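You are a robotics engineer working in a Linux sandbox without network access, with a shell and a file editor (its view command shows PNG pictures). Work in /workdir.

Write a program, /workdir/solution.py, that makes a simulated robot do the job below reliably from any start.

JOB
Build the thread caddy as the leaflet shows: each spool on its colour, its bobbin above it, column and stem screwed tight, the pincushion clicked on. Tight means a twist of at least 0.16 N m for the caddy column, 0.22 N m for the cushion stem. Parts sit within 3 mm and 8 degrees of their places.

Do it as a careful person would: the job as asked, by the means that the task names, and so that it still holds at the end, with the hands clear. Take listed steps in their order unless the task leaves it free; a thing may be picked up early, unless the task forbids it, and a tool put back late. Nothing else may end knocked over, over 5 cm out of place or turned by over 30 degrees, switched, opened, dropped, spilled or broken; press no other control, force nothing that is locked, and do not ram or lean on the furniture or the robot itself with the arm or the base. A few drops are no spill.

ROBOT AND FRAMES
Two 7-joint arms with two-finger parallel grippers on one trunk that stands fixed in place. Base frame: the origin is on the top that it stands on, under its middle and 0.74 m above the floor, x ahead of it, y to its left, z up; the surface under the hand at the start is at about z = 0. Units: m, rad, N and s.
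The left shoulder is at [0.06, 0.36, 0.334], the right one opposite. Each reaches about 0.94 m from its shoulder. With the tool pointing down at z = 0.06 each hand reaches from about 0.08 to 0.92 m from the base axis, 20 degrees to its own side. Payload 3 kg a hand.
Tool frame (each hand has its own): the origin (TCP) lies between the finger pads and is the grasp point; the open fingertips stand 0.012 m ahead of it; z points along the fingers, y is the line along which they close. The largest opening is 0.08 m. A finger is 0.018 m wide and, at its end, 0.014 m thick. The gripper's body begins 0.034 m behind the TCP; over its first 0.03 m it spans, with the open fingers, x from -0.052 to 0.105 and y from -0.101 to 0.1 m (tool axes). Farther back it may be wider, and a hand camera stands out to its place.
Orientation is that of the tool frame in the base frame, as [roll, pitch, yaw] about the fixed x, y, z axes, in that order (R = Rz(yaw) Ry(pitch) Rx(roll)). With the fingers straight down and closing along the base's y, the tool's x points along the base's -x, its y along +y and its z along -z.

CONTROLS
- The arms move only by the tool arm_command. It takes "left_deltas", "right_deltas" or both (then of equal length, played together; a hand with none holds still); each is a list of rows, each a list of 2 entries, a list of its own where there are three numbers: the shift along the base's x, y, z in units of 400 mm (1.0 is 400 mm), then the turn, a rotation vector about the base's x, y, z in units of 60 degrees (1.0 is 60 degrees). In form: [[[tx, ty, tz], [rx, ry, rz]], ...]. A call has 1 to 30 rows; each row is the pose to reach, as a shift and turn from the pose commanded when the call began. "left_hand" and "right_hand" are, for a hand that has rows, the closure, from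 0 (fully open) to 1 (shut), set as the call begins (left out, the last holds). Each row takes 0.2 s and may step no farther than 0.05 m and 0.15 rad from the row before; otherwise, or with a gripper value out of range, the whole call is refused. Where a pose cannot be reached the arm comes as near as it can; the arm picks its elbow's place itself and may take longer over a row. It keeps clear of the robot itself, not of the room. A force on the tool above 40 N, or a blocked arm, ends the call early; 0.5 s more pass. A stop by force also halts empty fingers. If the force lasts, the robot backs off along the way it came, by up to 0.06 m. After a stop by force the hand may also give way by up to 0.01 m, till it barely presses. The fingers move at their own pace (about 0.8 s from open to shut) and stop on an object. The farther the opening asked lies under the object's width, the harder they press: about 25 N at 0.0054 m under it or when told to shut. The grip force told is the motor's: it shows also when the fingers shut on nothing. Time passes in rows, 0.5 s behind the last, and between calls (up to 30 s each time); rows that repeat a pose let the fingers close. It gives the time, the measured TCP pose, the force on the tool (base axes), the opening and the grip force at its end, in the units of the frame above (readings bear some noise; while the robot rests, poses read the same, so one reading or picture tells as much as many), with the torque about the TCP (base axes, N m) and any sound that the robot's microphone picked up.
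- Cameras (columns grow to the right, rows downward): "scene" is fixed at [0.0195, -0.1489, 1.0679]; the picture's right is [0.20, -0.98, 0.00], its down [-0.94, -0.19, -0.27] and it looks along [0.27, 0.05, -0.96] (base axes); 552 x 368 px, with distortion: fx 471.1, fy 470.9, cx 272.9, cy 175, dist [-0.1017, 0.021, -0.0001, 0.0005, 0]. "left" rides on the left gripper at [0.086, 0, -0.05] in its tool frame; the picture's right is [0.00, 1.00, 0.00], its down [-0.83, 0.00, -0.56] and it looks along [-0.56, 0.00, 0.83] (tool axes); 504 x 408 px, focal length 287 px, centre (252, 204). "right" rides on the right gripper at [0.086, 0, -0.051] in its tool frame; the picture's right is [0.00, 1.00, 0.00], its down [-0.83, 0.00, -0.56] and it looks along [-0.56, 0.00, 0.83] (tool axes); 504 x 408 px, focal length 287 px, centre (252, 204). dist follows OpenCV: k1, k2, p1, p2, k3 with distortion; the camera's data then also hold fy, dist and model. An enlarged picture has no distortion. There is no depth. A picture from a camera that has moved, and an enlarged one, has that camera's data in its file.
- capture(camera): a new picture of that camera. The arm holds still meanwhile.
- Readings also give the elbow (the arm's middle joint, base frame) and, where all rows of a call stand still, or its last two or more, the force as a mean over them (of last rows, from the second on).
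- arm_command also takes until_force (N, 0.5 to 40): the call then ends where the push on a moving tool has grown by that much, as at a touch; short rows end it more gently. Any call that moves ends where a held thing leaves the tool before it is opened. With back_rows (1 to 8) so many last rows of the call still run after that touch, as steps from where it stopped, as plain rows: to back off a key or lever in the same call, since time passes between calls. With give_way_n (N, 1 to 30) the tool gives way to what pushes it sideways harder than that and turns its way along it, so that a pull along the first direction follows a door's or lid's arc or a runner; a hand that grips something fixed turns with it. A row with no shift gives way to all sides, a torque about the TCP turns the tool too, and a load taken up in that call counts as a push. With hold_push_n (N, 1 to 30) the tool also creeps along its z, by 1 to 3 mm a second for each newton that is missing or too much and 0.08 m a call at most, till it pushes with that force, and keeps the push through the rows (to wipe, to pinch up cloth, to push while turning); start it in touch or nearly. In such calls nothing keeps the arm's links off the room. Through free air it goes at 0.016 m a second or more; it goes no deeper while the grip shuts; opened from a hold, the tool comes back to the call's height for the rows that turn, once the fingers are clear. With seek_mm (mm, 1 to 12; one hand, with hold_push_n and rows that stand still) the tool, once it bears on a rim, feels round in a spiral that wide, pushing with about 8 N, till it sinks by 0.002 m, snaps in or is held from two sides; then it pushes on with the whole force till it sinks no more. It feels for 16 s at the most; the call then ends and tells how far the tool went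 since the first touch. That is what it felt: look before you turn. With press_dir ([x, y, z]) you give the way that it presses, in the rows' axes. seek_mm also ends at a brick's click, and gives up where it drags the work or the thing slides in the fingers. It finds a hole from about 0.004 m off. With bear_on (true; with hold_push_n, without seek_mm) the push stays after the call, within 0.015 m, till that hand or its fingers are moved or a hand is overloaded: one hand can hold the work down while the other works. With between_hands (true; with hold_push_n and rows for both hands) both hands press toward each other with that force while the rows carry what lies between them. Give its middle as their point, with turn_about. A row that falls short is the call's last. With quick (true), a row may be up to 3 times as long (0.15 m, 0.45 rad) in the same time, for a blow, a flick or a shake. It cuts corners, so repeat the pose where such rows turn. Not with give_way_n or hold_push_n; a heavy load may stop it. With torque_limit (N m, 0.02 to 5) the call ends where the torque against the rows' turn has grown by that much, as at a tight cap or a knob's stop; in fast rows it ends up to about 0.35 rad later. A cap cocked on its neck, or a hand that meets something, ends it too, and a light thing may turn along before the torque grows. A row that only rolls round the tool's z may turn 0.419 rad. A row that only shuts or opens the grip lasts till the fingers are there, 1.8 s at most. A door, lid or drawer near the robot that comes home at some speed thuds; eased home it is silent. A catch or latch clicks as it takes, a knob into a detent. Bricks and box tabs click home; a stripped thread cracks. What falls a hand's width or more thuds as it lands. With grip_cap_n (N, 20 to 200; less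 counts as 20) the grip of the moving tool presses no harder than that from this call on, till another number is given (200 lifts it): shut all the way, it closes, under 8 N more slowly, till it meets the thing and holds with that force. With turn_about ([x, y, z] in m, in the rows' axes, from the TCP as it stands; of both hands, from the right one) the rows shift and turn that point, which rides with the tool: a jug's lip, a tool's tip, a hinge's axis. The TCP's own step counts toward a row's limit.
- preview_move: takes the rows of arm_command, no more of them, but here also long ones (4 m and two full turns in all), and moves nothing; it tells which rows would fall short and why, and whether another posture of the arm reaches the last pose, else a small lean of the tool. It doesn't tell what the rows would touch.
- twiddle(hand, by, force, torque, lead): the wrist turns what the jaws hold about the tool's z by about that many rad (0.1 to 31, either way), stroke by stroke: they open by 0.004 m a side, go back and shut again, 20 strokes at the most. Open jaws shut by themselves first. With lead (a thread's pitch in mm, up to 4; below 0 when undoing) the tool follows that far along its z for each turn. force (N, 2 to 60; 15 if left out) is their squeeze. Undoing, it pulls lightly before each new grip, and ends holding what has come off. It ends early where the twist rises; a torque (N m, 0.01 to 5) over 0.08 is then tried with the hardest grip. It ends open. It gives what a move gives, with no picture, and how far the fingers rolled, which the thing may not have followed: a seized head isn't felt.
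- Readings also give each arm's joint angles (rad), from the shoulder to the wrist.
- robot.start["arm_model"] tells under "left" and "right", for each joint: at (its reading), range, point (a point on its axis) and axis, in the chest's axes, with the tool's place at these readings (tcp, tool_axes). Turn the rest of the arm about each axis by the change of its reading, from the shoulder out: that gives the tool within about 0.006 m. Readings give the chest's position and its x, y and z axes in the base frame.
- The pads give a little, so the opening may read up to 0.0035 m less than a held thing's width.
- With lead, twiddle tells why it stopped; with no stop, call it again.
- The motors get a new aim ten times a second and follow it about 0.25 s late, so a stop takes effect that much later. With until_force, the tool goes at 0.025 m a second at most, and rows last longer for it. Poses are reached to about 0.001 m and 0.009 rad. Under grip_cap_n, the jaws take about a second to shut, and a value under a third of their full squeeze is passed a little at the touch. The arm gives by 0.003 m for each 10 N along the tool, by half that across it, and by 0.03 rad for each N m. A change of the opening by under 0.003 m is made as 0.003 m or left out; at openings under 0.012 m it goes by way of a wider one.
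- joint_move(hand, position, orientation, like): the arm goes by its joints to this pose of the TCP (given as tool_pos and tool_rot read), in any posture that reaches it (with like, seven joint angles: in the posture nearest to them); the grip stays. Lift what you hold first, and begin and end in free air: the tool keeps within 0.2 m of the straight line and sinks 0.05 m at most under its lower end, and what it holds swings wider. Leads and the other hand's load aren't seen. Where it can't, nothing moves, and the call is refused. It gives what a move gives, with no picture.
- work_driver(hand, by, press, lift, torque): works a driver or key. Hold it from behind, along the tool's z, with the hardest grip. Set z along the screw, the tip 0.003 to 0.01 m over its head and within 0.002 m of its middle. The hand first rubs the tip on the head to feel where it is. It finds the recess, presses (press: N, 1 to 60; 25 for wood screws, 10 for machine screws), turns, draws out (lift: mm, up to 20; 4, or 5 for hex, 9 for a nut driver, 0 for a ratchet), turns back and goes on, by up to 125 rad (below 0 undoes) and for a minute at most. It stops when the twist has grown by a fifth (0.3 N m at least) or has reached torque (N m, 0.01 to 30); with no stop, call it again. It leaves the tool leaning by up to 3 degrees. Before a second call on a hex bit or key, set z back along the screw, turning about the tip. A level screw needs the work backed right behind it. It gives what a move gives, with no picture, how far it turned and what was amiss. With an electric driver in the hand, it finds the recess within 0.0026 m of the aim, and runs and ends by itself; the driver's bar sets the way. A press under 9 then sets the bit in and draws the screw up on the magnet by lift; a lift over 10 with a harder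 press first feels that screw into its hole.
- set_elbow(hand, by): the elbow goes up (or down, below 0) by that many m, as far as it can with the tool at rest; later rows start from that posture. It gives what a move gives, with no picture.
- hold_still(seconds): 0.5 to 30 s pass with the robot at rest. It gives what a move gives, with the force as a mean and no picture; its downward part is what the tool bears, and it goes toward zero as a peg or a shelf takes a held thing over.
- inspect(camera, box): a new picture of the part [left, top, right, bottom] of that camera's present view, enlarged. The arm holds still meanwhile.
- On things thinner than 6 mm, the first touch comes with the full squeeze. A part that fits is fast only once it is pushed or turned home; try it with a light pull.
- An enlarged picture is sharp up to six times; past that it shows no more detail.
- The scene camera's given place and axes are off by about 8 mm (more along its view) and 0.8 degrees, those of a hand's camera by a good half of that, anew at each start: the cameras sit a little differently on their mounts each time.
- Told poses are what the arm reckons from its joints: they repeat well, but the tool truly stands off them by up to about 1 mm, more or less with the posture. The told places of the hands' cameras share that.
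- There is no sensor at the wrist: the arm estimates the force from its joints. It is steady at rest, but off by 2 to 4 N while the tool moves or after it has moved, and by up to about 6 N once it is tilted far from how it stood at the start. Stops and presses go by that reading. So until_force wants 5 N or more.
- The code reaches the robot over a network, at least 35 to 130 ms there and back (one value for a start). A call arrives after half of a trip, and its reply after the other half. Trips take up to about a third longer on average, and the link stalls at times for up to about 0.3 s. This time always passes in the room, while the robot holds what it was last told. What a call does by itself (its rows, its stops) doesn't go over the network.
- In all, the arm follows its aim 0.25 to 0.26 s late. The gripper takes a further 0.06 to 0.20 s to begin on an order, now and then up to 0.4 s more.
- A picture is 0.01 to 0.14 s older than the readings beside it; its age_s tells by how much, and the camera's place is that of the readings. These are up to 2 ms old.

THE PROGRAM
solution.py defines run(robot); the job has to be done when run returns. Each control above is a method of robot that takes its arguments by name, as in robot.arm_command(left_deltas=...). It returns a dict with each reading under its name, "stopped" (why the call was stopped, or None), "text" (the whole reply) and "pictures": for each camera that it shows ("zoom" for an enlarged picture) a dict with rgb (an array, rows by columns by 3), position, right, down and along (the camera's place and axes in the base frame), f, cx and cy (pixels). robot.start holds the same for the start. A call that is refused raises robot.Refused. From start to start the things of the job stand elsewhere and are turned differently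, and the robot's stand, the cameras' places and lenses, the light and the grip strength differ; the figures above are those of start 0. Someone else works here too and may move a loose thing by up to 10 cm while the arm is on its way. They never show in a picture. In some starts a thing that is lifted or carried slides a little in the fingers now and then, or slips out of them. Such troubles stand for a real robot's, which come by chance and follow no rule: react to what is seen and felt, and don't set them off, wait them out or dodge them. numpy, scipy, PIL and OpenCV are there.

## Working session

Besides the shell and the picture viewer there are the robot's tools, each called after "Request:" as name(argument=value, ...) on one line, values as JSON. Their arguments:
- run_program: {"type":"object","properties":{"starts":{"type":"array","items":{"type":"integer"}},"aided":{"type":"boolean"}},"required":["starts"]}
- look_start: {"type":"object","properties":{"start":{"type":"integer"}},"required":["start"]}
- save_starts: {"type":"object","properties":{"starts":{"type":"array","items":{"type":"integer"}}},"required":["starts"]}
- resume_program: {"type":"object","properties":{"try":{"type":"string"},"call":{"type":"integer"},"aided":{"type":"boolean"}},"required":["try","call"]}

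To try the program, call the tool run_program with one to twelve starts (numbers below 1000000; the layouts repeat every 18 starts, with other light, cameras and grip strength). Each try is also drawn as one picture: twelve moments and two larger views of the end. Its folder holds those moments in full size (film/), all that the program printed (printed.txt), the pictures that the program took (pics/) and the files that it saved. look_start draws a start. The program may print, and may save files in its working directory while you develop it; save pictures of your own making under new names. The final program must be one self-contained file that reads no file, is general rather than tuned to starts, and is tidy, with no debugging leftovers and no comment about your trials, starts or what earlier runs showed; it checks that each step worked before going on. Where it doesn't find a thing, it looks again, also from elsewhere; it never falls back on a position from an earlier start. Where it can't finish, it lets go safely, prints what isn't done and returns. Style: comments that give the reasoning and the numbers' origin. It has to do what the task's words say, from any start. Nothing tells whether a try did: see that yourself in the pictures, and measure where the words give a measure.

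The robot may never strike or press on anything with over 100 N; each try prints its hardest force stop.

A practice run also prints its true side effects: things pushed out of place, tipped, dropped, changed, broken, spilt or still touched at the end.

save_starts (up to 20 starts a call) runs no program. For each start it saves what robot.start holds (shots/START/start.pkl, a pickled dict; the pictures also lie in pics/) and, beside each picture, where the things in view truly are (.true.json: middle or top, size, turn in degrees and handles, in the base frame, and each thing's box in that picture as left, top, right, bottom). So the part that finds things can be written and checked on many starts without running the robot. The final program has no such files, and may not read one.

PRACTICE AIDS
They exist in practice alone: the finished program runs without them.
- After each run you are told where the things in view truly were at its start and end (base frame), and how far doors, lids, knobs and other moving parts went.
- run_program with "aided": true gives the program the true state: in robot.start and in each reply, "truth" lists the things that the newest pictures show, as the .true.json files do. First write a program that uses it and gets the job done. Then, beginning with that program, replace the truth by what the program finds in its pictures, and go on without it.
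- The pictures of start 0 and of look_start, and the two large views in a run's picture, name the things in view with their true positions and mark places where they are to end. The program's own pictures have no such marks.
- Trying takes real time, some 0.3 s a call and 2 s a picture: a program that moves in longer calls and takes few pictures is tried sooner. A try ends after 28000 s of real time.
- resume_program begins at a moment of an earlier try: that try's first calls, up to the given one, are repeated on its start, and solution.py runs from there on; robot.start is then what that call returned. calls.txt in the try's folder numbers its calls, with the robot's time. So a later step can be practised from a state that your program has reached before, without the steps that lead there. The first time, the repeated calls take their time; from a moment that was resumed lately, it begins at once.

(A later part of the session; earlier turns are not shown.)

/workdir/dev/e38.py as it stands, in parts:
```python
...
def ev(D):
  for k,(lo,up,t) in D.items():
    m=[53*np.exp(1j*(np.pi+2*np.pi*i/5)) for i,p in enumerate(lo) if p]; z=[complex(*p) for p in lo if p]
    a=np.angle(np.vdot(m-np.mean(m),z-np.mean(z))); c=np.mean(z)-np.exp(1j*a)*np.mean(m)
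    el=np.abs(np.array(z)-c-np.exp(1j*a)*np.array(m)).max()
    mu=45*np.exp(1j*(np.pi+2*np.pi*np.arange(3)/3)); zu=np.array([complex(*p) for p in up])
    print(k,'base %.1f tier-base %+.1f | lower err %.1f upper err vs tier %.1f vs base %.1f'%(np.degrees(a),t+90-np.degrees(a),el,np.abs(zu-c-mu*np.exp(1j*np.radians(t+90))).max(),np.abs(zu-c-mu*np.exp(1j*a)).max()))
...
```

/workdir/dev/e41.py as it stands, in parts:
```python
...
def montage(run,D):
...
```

Request:
run_program(starts=[145,146,147,148,149])

```text
start 145: the program ran to its end; ended at 1510 s after 845 calls; force stops 0; side effects: none; picture: runs/050_start145/film.png
truly, at the start (base frame, m): caddy tier middle [0.386, -0.202, 0.043], turned -94.0 degrees; silk spool middle [0.305, -0.076, 0.029], turned -94.0 degrees; silk spool middle [0.457, 0.278, 0.029], turned -94.0 degrees; silk bobbin middle [0.26, -0.099, 0.01], turned 75.0 degrees; silk spool middle [0.394, 0.437, 0.029], turned -94.0 degrees; silk bobbin middle [0.184, -0.278, 0.006], turned 37.0 degrees; silk spool middle [0.382, 0.281, 0.029], turned -94.0 degrees; silk bobbin middle [0.296, -0.155, 0.01], turned -38.0 degrees; silk spool middle [0.365, -0.079, 0.029], turned -94.0 degrees; silk bobbin middle [0.295, 0.448, 0.01], turned -94.0 degrees; silk spool middle [0.388, 0.359, 0.029], turned -94.0 degrees; silk bobbin middle [0.236, -0.16, 0.01], turned 12.0 degrees; silk spool middle [0.34, 0.413, 0.029], turned -94.0 degrees; silk bobbin middle [0.261, 0.355, 0.01], turned 132.0 degrees; silk spool middle [0.333, 0.318, 0.029], turned -94.0 degrees; silk bobbin middle [0.286, 0.395, 0.01], turned -94.0 degrees
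truly, at the end (base frame, m): caddy tier middle [0.309, 0.104, 0.149], turned -93.0 degrees; silk spool middle [0.256, 0.108, 0.047], turned 28.0 degrees; silk bobbin middle [0.256, 0.109, 0.078], turned 15.0 degrees; silk spool middle [0.288, 0.055, 0.047], turned 160.0 degrees; silk spool middle [0.349, 0.07, 0.047], turned -179.0 degrees; silk spool middle [0.354, 0.132, 0.047], turned 140.0 degrees; silk bobbin middle [0.354, 0.132, 0.078], turned -142.0 degrees; silk spool middle [0.297, 0.156, 0.047], turned -167.0 degrees; silk bobbin middle [0.296, 0.155, 0.078], turned -120.0 degrees; silk spool middle [0.264, 0.106, 0.145], turned -113.0 degrees; silk bobbin middle [0.265, 0.106, 0.176], turned 18.0 degrees; silk spool middle [0.329, 0.063, 0.145], turned -54.0 degrees; silk bobbin middle [0.329, 0.064, 0.176], turned -102.0 degrees; silk spool middle [0.333, 0.141, 0.145], turned 93.0 degrees; silk bobbin middle [0.334, 0.142, 0.176], turned 119.0 degrees; caddy column middle [0.309, 0.104, 0.083], turned 23.0 degrees
red spool: the red spool is not where it was
yellow bobbin: the yellow bobbin is not where it was
The caddy is built.

start 146: the program ran to its end; ended at 1466 s after 840 calls; force stops 0; side effects: none; picture: runs/050_start146/film.png
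truly, at the start (base frame, m): caddy tier middle [0.446, -0.255, 0.043], turned -79.0 degrees; silk spool middle [0.346, -0.155, 0.029], turned 44.0 degrees; silk bobbin middle [0.262, 0.251, 0.01], turned -89.0 degrees; silk spool middle [0.438, 0.204, 0.029], turned -89.0 degrees; silk bobbin middle [0.337, -0.225, 0.01], turned 94.0 degrees; silk spool middle [0.36, 0.356, 0.029], turned -89.0 degrees; silk spool middle [0.363, 0.2, 0.029], turned -89.0 degrees; silk bobbin middle [0.281, -0.162, 0.01], turned -79.0 degrees; silk spool middle [0.394, -0.141, 0.029], turned -79.0 degrees; silk bobbin middle [0.249, 0.361, 0.01], turned -122.0 degrees; silk spool middle [0.362, 0.278, 0.029], turned -89.0 degrees; silk bobbin middle [0.323, -0.272, 0.01], turned -166.0 degrees; silk spool middle [0.309, 0.327, 0.029], turned -89.0 degrees; silk bobbin middle [0.263, 0.212, 0.01], turned 120.0 degrees; silk spool middle [0.31, 0.232, 0.029], turned -89.0 degrees; silk bobbin middle [0.256, 0.304, 0.01], turned -89.0 degrees
truly, at the end (base frame, m): caddy tier middle [0.314, 0.021, 0.149], turned -85.0 degrees; silk spool middle [0.262, 0.017, 0.047], turned 26.0 degrees; silk bobbin middle [0.261, 0.018, 0.078], turned -118.0 degrees; silk spool middle [0.301, -0.031, 0.047], turned 166.0 degrees; silk spool middle [0.359, -0.008, 0.047], turned -15.0 degrees; silk spool middle [0.355, 0.054, 0.047], turned 146.0 degrees; silk bobbin middle [0.355, 0.054, 0.078], turned 105.0 degrees; silk spool middle [0.295, 0.07, 0.047], turned -155.0 degrees; silk bobbin middle [0.295, 0.069, 0.078], turned -125.0 degrees; silk spool middle [0.27, 0.016, 0.145], turned 53.0 degrees; silk bobbin middle [0.269, 0.017, 0.176], turned 21.0 degrees; silk spool middle [0.34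, -0.016, 0.145], turned 47.0 degrees; silk bobbin middle [0.341, -0.016, 0.176], turned -21.0 degrees; silk spool middle [0.333, 0.062, 0.145], turned 102.0 degrees; silk bobbin middle [0.333, 0.061, 0.176], turned -26.0 degrees; caddy column middle [0.314, 0.02, 0.083], turned -156.0 degrees
red spool: the red spool is not seen in the fingers
red spool: the left arm was stopped: stopped (left hand): the held thing left the tool; the commanded pose is now the measured one
yellow bobbin: the left arm would fall short
The caddy is built.

start 147: the program ran to its end; ended at 1242 s after 728 calls; force stops 0; side effects: none; picture: runs/050_start147/film.png
truly, at the start (base frame, m): caddy tier middle [0.361, -0.217, 0.043], turned -97.0 degrees; silk spool middle [0.287, -0.087, 0.029], turned -97.0 degrees; silk bobbin middle [0.33, 0.33, 0.01], turned 86.0 degrees; silk spool middle [0.455, 0.26, 0.029], turned -97.0 degrees; silk bobbin middle [0.256, -0.172, 0.01], turned -179.0 degrees; silk spool middle [0.399, 0.421, 0.029], turned -97.0 degrees; silk bobbin middle [0.157, -0.222, 0.006], turned 26.0 degrees; silk spool middle [0.38, 0.266, 0.029], turned -97.0 degrees; silk bobbin middle [0.246, -0.067, 0.01], turned -75.0 degrees; silk spool middle [0.346, -0.093, 0.029], turned -97.0 degrees; silk bobbin middle [0.3, 0.437, 0.01], turned -97.0 degrees; silk spool middle [0.389, 0.343, 0.029], turned -97.0 degrees; silk bobbin middle [0.208, -0.15, 0.01], turned -86.0 degrees; silk spool middle [0.344, 0.399, 0.029], turned -97.0 degrees; silk bobbin middle [0.288, 0.289, 0.01], turned -83.0 degrees; silk spool middle [0.336, 0.289, 0.029], turned 76.0 degrees
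truly, at the end (base frame, m): caddy tier middle [0.299, 0.092, 0.149], turned -98.0 degrees; silk spool middle [0.246, 0.098, 0.047], turned 36.0 degrees; silk bobbin middle [0.245, 0.098, 0.078], turned 5.0 degrees; silk spool middle [0.276, 0.044, 0.047], turned 164.0 degrees; silk spool middle [0.337, 0.056, 0.047], turned 179.0 degrees; silk spool middle [0.345, 0.117, 0.047], turned 124.0 degrees; silk bobbin middle [0.345, 0.117, 0.078], turned 59.0 degrees; silk spool middle [0.288, 0.144, 0.047], turned -164.0 degrees; silk bobbin middle [0.289, 0.144, 0.078], turned -77.0 degrees; silk spool middle [0.255, 0.098, 0.145], turned -124.0 degrees; silk bobbin middle [0.255, 0.098, 0.176], turned -83.0 degrees; silk spool middle [0.316, 0.05, 0.145], turned -112.0 degrees; silk bobbin middle [0.316, 0.05, 0.176], turned -165.0 degrees; silk spool middle [0.327, 0.128, 0.145], turned 59.0 degrees; silk bobbin middle [0.327, 0.127, 0.176], turned -33.0 degrees; caddy column middle [0.298, 0.092, 0.083], turned 88.0 degrees
The caddy is built.

start 148: the program ran to its end; ended at 1550 s after 879 calls; force stops 0; side effects: none; picture: runs/050_start148/film.png
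truly, at the start (base frame, m): caddy tier middle [0.385, -0.035, 0.043], turned -84.0 degrees; silk spool middle [0.282, 0.074, 0.029], turned -84.0 degrees; silk bobbin middle [0.194, 0.485, 0.01], turned -88.0 degrees; silk spool middle [0.371, 0.441, 0.029], turned -88.0 degrees; silk spool middle [0.291, 0.591, 0.029], turned -88.0 degrees; silk spool middle [0.296, 0.436, 0.029], turned -88.0 degrees; silk bobbin middle [0.24, 0.007, 0.01], turned 5.0 degrees; silk spool middle [0.341, 0.083, 0.029], turned -84.0 degrees; silk bobbin middle [0.191, 0.592, 0.01], turned -88.0 degrees; silk spool middle [0.293, 0.514, 0.029], turned -88.0 degrees; silk bobbin middle [0.239, -0.041, 0.01], turned -84.0 degrees; silk spool middle [0.24, 0.562, 0.029], turned -88.0 degrees; silk bobbin middle [0.242, 0.413, 0.01], turned 52.0 degrees; silk spool middle [0.243, 0.467, 0.029], turned -88.0 degrees; silk bobbin middle [0.187, 0.538, 0.01], turned -88.0 degrees; caddy column middle [0.369, 0.596, 0.065], turned -88.0 degrees
truly, at the end (base frame, m): caddy tier middle [0.253, 0.252, 0.149], turned -83.0 degrees; silk spool middle [0.199, 0.246, 0.047], turned 102.0 degrees; silk bobbin middle [0.2, 0.247, 0.078], turned -101.0 degrees; silk spool middle [0.241, 0.2, 0.047], turned -52.0 degrees; silk bobbin middle [0.241, 0.2, 0.078], turned -134.0 degrees; silk spool middle [0.298, 0.224, 0.047], turned -163.0 degrees; silk bobbin middle [0.298, 0.225, 0.078], turned -62.0 degrees; silk spool middle [0.292, 0.287, 0.047], turned -23.0 degrees; silk bobbin middle [0.292, 0.287, 0.078], turned -151.0 degrees; silk spool middle [0.231, 0.301, 0.047], turned -97.0 degrees; silk bobbin middle [0.231, 0.301, 0.078], turned 127.0 degrees; silk spool middle [0.207, 0.247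, 0.145], turned 98.0 degrees; silk bobbin middle [0.208, 0.247, 0.176], turned 83.0 degrees; silk spool middle [0.28, 0.217, 0.145], turned 140.0 degrees; silk bobbin middle [0.28, 0.216, 0.176], turned -78.0 degrees; silk spool middle [0.27, 0.293, 0.145], turned 19.0 degrees
yellow bobbin: the yellow bobbin is not where it was
The caddy is built.

start 149: the program ran to its end; ended at 1260 s after 719 calls; force stops 0; side effects: none; picture: runs/050_start149/film.png
truly, at the start (base frame, m): caddy tier middle [0.389, -0.234, 0.043], turned -104.0 degrees; silk spool middle [0.297, -0.203, 0.029], turned 137.0 degrees; silk bobbin middle [0.28, 0.316, 0.01], turned -92.0 degrees; silk spool middle [0.453, 0.259, 0.029], turned -92.0 degrees; silk bobbin middle [0.32, -0.09, 0.01], turned -151.0 degrees; silk spool middle [0.384, 0.415, 0.029], turned -92.0 degrees; silk bobbin middle [0.218, -0.309, 0.006], turned 82.0 degrees; silk spool middle [0.378, 0.259, 0.029], turned -92.0 degrees; silk bobbin middle [0.279, -0.08, 0.01], turned -104.0 degrees; silk spool middle [0.39, -0.108, 0.029], turned -104.0 degrees; silk bobbin middle [0.259, 0.376, 0.01], turned -5.0 degrees; silk spool middle [0.381, 0.337, 0.029], turned -92.0 degrees; silk bobbin middle [0.282, -0.127, 0.01], turned 51.0 degrees; silk spool middle [0.301, 0.4, 0.029], turned 98.0 degrees; silk bobbin middle [0.278, 0.261, 0.01], turned -92.0 degrees; silk spool middle [0.329, 0.272, 0.029], turned 23.0 degrees
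truly, at the end (base frame, m): caddy tier middle [0.311, 0.079, 0.149], turned -93.0 degrees; silk spool middle [0.259, 0.082, 0.047], turned -165.0 degrees; silk bobbin middle [0.259, 0.082, 0.078], turned -147.0 degrees; silk spool middle [0.293, 0.03, 0.047], turned 157.0 degrees; silk spool middle [0.353, 0.047, 0.047], turned -2.0 degrees; silk spool middle [0.355, 0.109, 0.047], turned 135.0 degrees; silk bobbin middle [0.355, 0.109, 0.078], turned -45.0 degrees; silk spool middle [0.297, 0.131, 0.047], turned -166.0 degrees; silk bobbin middle [0.297, 0.131, 0.078], turned -49.0 degrees; silk spool middle [0.267, 0.082, 0.145], turned -123.0 degrees; silk bobbin middle [0.266, 0.081, 0.176], turned -170.0 degrees; silk spool middle [0.333, 0.04, 0.145], turned 54.0 degrees; silk bobbin middle [0.332, 0.04, 0.176], turned 74.0 degrees; silk spool middle [0.336, 0.117, 0.145], turned -9.0 degrees; silk bobbin middle [0.336, 0.117, 0.176], turned 12.0 degrees; caddy column middle [0.311, 0.08, 0.083], turned 97.0 degrees
teal bobbin: the right arm would fall short
The caddy is built.
```

```bash
cd /workdir/dev; head -30 e38.py | cut -c1-260; head -20 e41.py | cut -c1-300; cat > e50v.py <<'EOF'
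from e38 import ev
from e41 import montage
D={145:([(256,108),(288,55),(349,70),(354,132),(297,156)],[(264,106),(329,63),(333,141)],-93),
146:([(262,17),(301,-31),(359,-8),(355,54),(295,70)],[(270,16),(340,-16),(333,62)],-85),
147:([(246,98),(276,44),(337,56),(345,117),(288,144)],[(255,98),(316,50),(327,128)],-98),
148:([(199,246),(241,200),(298,224),(292,287),(231,301)],[(207,247),(280,217),(270,293)],-83),
149:([(259,82),(293,30),(353,47),(355,109),(297,131)],[(267,82),(333,40),(336,117)],-93)}
ev(D); montage(50,D)
EOF
timeout 60 python e50v.py; cd ..; ls runs/050_start145/film; for s in 140 141 142 143 144; do echo == $s; cut -c1-120 runs/047_start$s/printed.txt; done; python -c "
from PIL import Image; print(Image.open('runs/047_start140/film.png').size)"; md5sum solution.py runs/050_start145/solution.py
```

```text
import numpy as np
# true end places (mm): lower spools r,o,y,g,t (None if unlisted), upper b,pu,pi ; tier turn
D={100:([(228,216),(262,165),(322,180),(325,243),(267,265)],[(237,216),(303,174),(305,252)],-92),
101:([(219,141),(257,91),(315,113),(314,175),(254,192)],[(228,143),(294,103),(295,181)],-91),
102:([(246,96),(278,43),(339,55),(345,117),(288,143)],[(256,100),(313,48),(330,124)],-101),
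103:([(234,1),(271,-49),(330,-30),(331,32),(272,52)],[(243,2),(308,-39),(311,39)],-92),
104:([(267,76),(296,21),(357,33),(366,95),(309,121)],[(274,75),(336,27),(346,104)],-98),
105:([(277,149),(306,95),(368,107),(376,169),(319,196)],[(284,146),(350,103),(355,180)],-94),
106:([(265,199),(299,148),(359,164),(362,226),(304,248)],[(273,198),(340,158),(341,235)],-91),
107:([(258,9),None,None,(351,50),(290,63)],[(267,9),(339,-22),(329,56)],-83),
108:([(205,-130),(246,-178),(303,-153),(298,-90),(237,-77)],[(213,-130),(284,-162),(275,-84)],-84),
109:([(257,109),(289,55),(349,70),(354,132),(296,156)],[(265,110),(327,63),(337,140)],-97),
110:([(261,26),(293,-28),None,(359,48),(301,72)],[(270,25),(333,-20),(340,57)],-95),
111:([(247,103),(273,47),(334,54),(347,114),(293,145)],[(255,103),(312,50),(330,126)],-102)}
def ev(D):
  for k,(lo,up,t) in D.items():
    m=[53*np.exp(1j*(np.pi+2*np.pi*i/5)) for i,p in enumerate(lo) if p]; z=[complex(*p) for p in lo if p]
    a=np.angle(np.vdot(m-np.mean(m),z-np.mean(z))); c=np.mean(z)-np.exp(1j*a)*np.mean(m)
    el=np.abs(np.array(z)-c-np.exp(1j*a)*np.array(m)).max()
    mu=45*np.exp(1j*(np.pi+2*np.pi*np.arange(3)/3)); zu=np.array([complex(*p) for p in up])
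    print(k,'base %.1f tier-base %+.1f | lower err %.1f upper err vs tier %.1f vs base %.1f'%(np.degrees(a),t+90-np.degrees(a),el,np.abs(zu-c-mu*np.exp(1j*np.radians(t+90))).max(),np.abs(zu-c-mu*np.exp(1j*a)).max()))
if __name__=='__main__': ev(D)
# for an untraced run: the last picture centred on each peg's bobbin, and the end of the film
import numpy as np,json,glob,cv2,sys
def montage(run,D):
  rows=[]
  for k,(lo,up,t) in D.items():
    m=[53*np.exp(1j*(np.pi+2*np.pi*i/5)) for i,p in enumerate(lo) if p]; z=[complex(*p) for p in lo if p]
    a=np.angle(np.vdot(m-np.mean(m),z-np.mean(z))); c=np.mean(z)-np.exp(1j*a)*np.mean(m)
    P=[(c+53*np.exp(1j*(a+np.pi+2*np.pi*i/5)),78) for i in range(5)]+[(c+45*np.exp(1j*(np.radians(t+270)+2*np.pi*i/3)),176) for i in range(3)]
    J=[(f,json.load(open(f))) for f in sorted(glob.glob(f'../runs/{run:03d}_start{k}/pics/*zoom.json'),key=lambda f:int(f.split('/')[-1].split('_')[0]))]
    row=[np.zeros((100,50,3),np.uint8)]; cv2.putText(row[0],str(k),(2,55),0,.6,(0,255,255),1)
    for w,h in P:
        p=np.array([w.real,w.imag,h])/1000; im=np.zeros((100,124,3),np.uint8)
        for f,j in J:
            q=np.array([j['right'],j['down'],j['along']])@(p-j['position']); u=j['f']*q[:2]/q[2]+[j['cx']-252,j['cy']-204]
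            if 0<q[2]<.3 and np.hypot(*u)<65 and j['f']/q[2]>4500: im=cv2.resize(cv2.imread(f[:-4]+'png'),(124,100),interpolation=cv2.INTER_AREA)
        row.append(im)
    e=cv2.imread(sorted(glob.glob(f'../runs/{run:03d}_start{k}/film/*'))[-1]); H,W=e.shape[:2]
    row.append(cv2.resize(e[int(.25*H):int(.75*H),int(.3*W):int(.8*W)],(160,100),interpolation=cv2.INTER_AREA))
    rows.append(np.hstack(row))
  cv2.imwrite('../tmp/a.png',np.vstack(rows))
145 base -4.6 tier-base +1.6 | lower err 0.5 upper err vs tier 1.1 vs base 1.8
146 base 3.5 tier-base +1.5 | lower err 0.5 upper err vs tier 0.9 vs base 2.0
147 base -7.0 tier-base -1.0 | lower err 0.5 upper err vs tier 1.2 vs base 1.5
148 base 5.5 tier-base +1.5 | lower err 0.8 upper err vs tier 1.5 vs base 2.6
149 base -2.3 tier-base -0.7 | lower err 0.6 upper err vs tier 1.2 vs base 1.0
00_0s.png
01_24s.png
02_66s.png
03_106s.png
04_256s.png
05_321s.png
06_447s.png
07_565s.png
08_801s.png
09_996s.png
10_1366s.png
11_1510s.png
== 140
The caddy is built.
== 141
pink spool: the pink spool is not where it was
The caddy is built.
== 142
red bobbin: the left arm was stopped: stopped in row 5 (left hand): the held thing left the tool; the commanded pose is 
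The caddy is built.
== 143
green spool: the green spool is not where it was
The caddy is built.
== 144
green spool: the green spool is not where it was
The caddy is built.
(1280, 1000)
42b2d96ddfcb145b761d10a7094b0e37  solution.py
42b2d96ddfcb145b761d10a7094b0e37  runs/050_start145/solution.py
```

View /workdir/runs/050_start146/film.png

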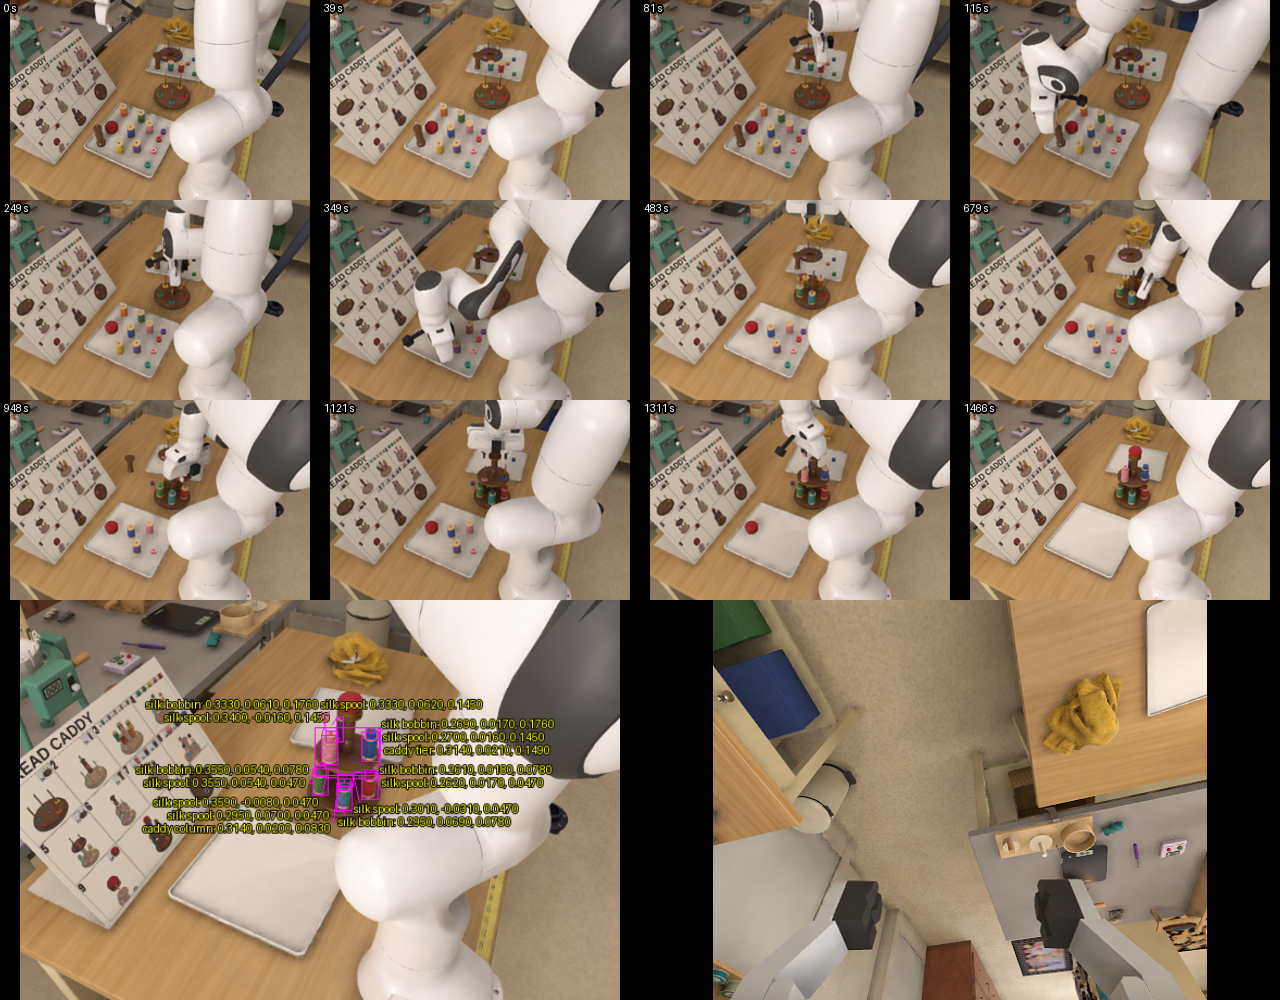

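```bash
cd /workdir; python -c "
import cv2,numpy as np
I=[cv2.imread(f'runs/047_start{s}/film.png')[600:,20:620] for s in range(140,145)]; I.append(0*I[0])
cv2.imwrite('tmp/ends47.png',np.vstack([np.hstack(I[:3]),np.hstack(I[3:])]))"; grep -nE "^(import|from) |open\(|imwrite|imread|pickle|truth" solution.py; grep -c "print(" solution.py
```

```text
9:import copy
10:import itertools
11:from contextlib import contextmanager, suppress
12:from dataclasses import dataclass, replace
14:import cv2
15:import numpy as np
16:from scipy.optimize import least_squares, linear_sum_assignment
17:from scipy.spatial.distance import cdist
18:from scipy.spatial.transform import Rotation
1010:    def in_the_open(self, point):
4
```

View /workdir/tmp/a.png

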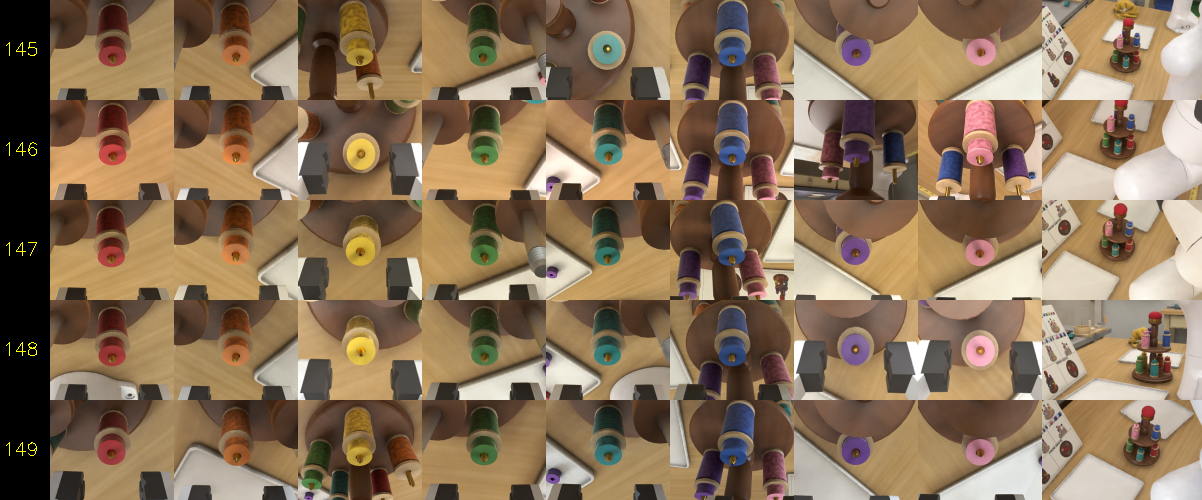

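View /workdir/tmp/ends47.png

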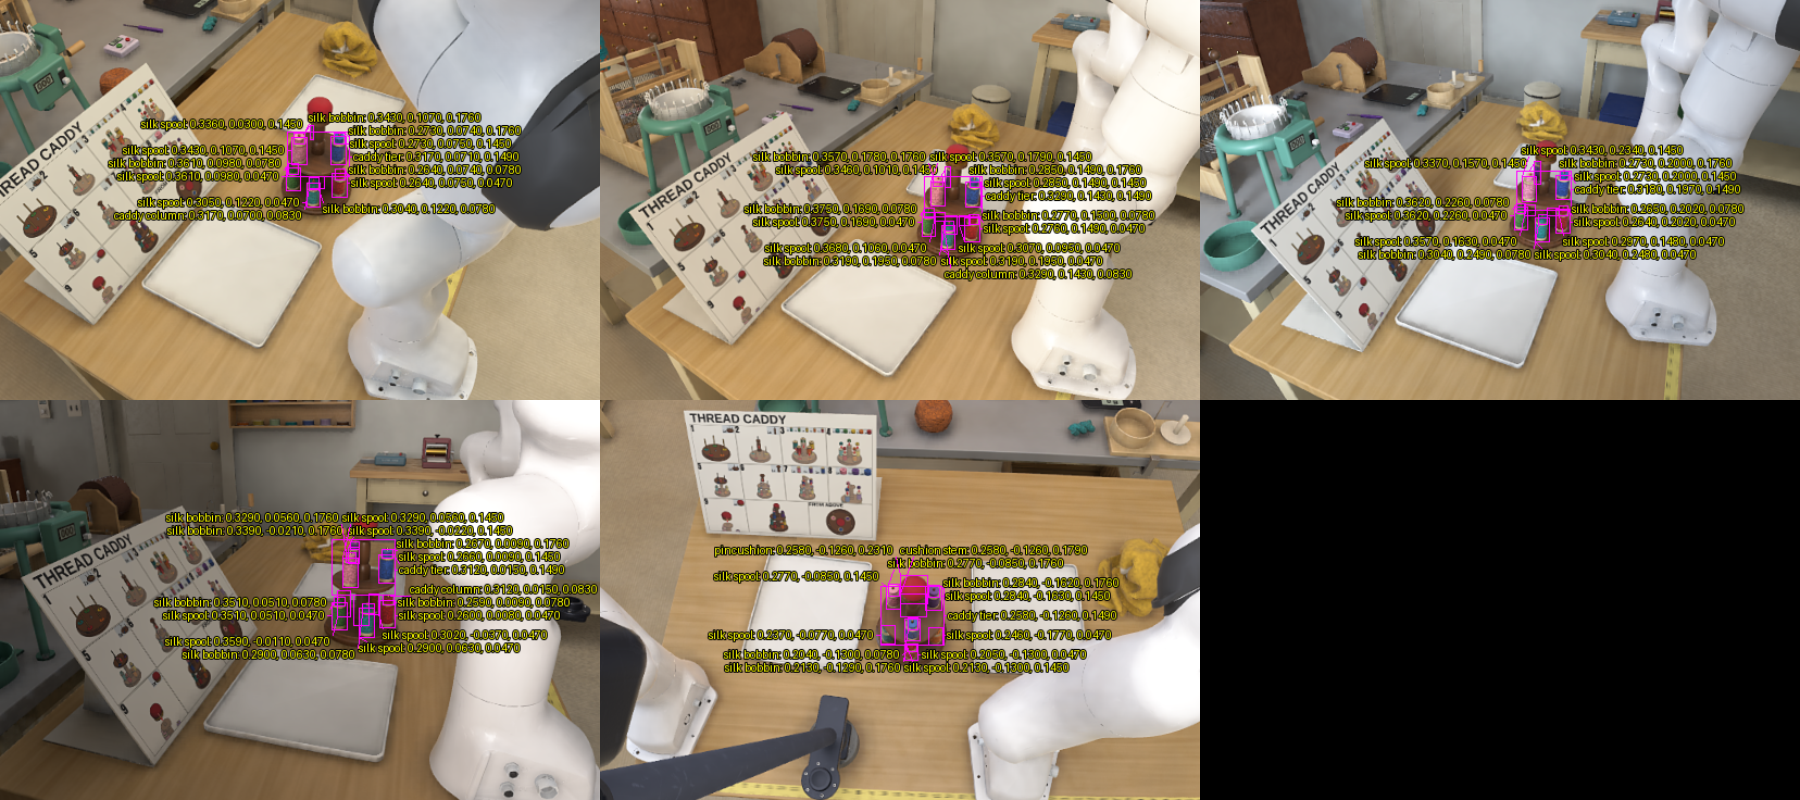

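```bash
cd /workdir/dev; cat > e47v.py <<'EOF'
import numpy as np
from e38 import ev
from e41 import montage
D={140:([(264,75),None,None,(361,98),(305,122)],[(273,75),(336,30),(343,107)]),
141:([(276,149),(307,95),(368,106),(375,169),(319,195)],[(285,149),(346,101),(357,179)]),
142:([(264,202),(297,148),(357,163),(362,226),(304,248)],[(273,200),(337,157),(343,234)]),
143:([(260,8),(302,-37),(359,-11),(351,51),(290,63)],[(266,9),(339,-22),(329,56)]),
144:([(205,-130),(246,-177),None,None,(237,-77)],[(213,-130),(284,-163),(277,-85)])}
mu=np.exp(1j*(np.pi+2*np.pi*np.arange(3)/3))
D={k:(lo,up,np.degrees(np.angle(np.vdot(mu,[complex(*p) for p in up])))-90) for k,(lo,up) in D.items()}
ev(D); montage(47,D)
EOF
timeout 60 python e47v.py; md5sum ../solution.py
```

```text
140 base -4.9 tier-base -0.5 | lower err 0.9 upper err vs tier 1.3 vs base 1.5
141 base -6.8 tier-base -1.0 | lower err 0.8 upper err vs tier 0.8 vs base 1.1
142 base -4.2 tier-base +0.0 | lower err 0.9 upper err vs tier 1.3 vs base 1.3
143 base 7.0 tier-base -0.0 | lower err 0.4 upper err vs tier 1.8 vs base 1.8
144 base 5.1 tier-base +0.0 | lower err 0.3 upper err vs tier 0.8 vs base 0.8
42b2d96ddfcb145b761d10a7094b0e37  ../solution.py
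```

View /workdir/tmp/a.png

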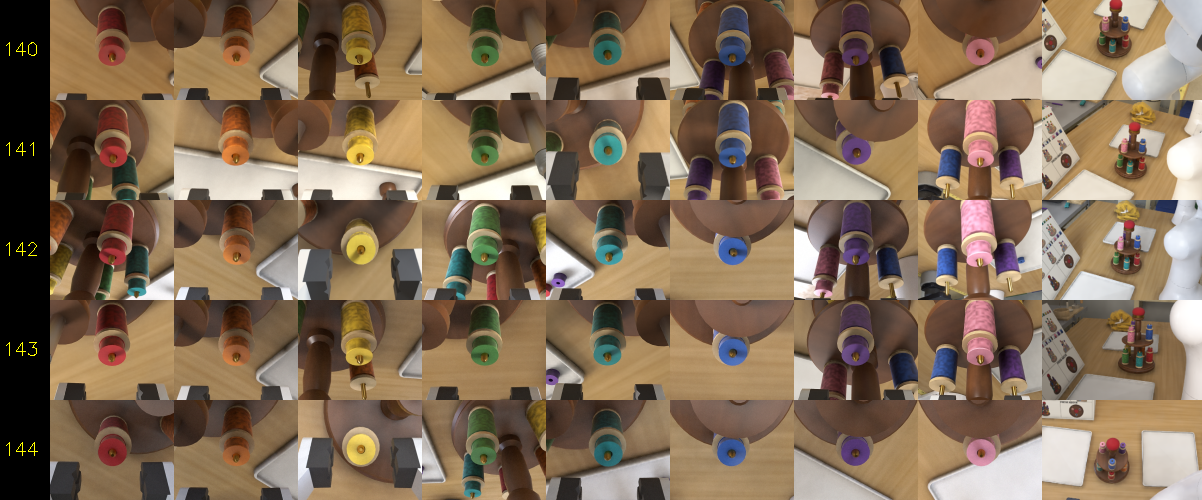

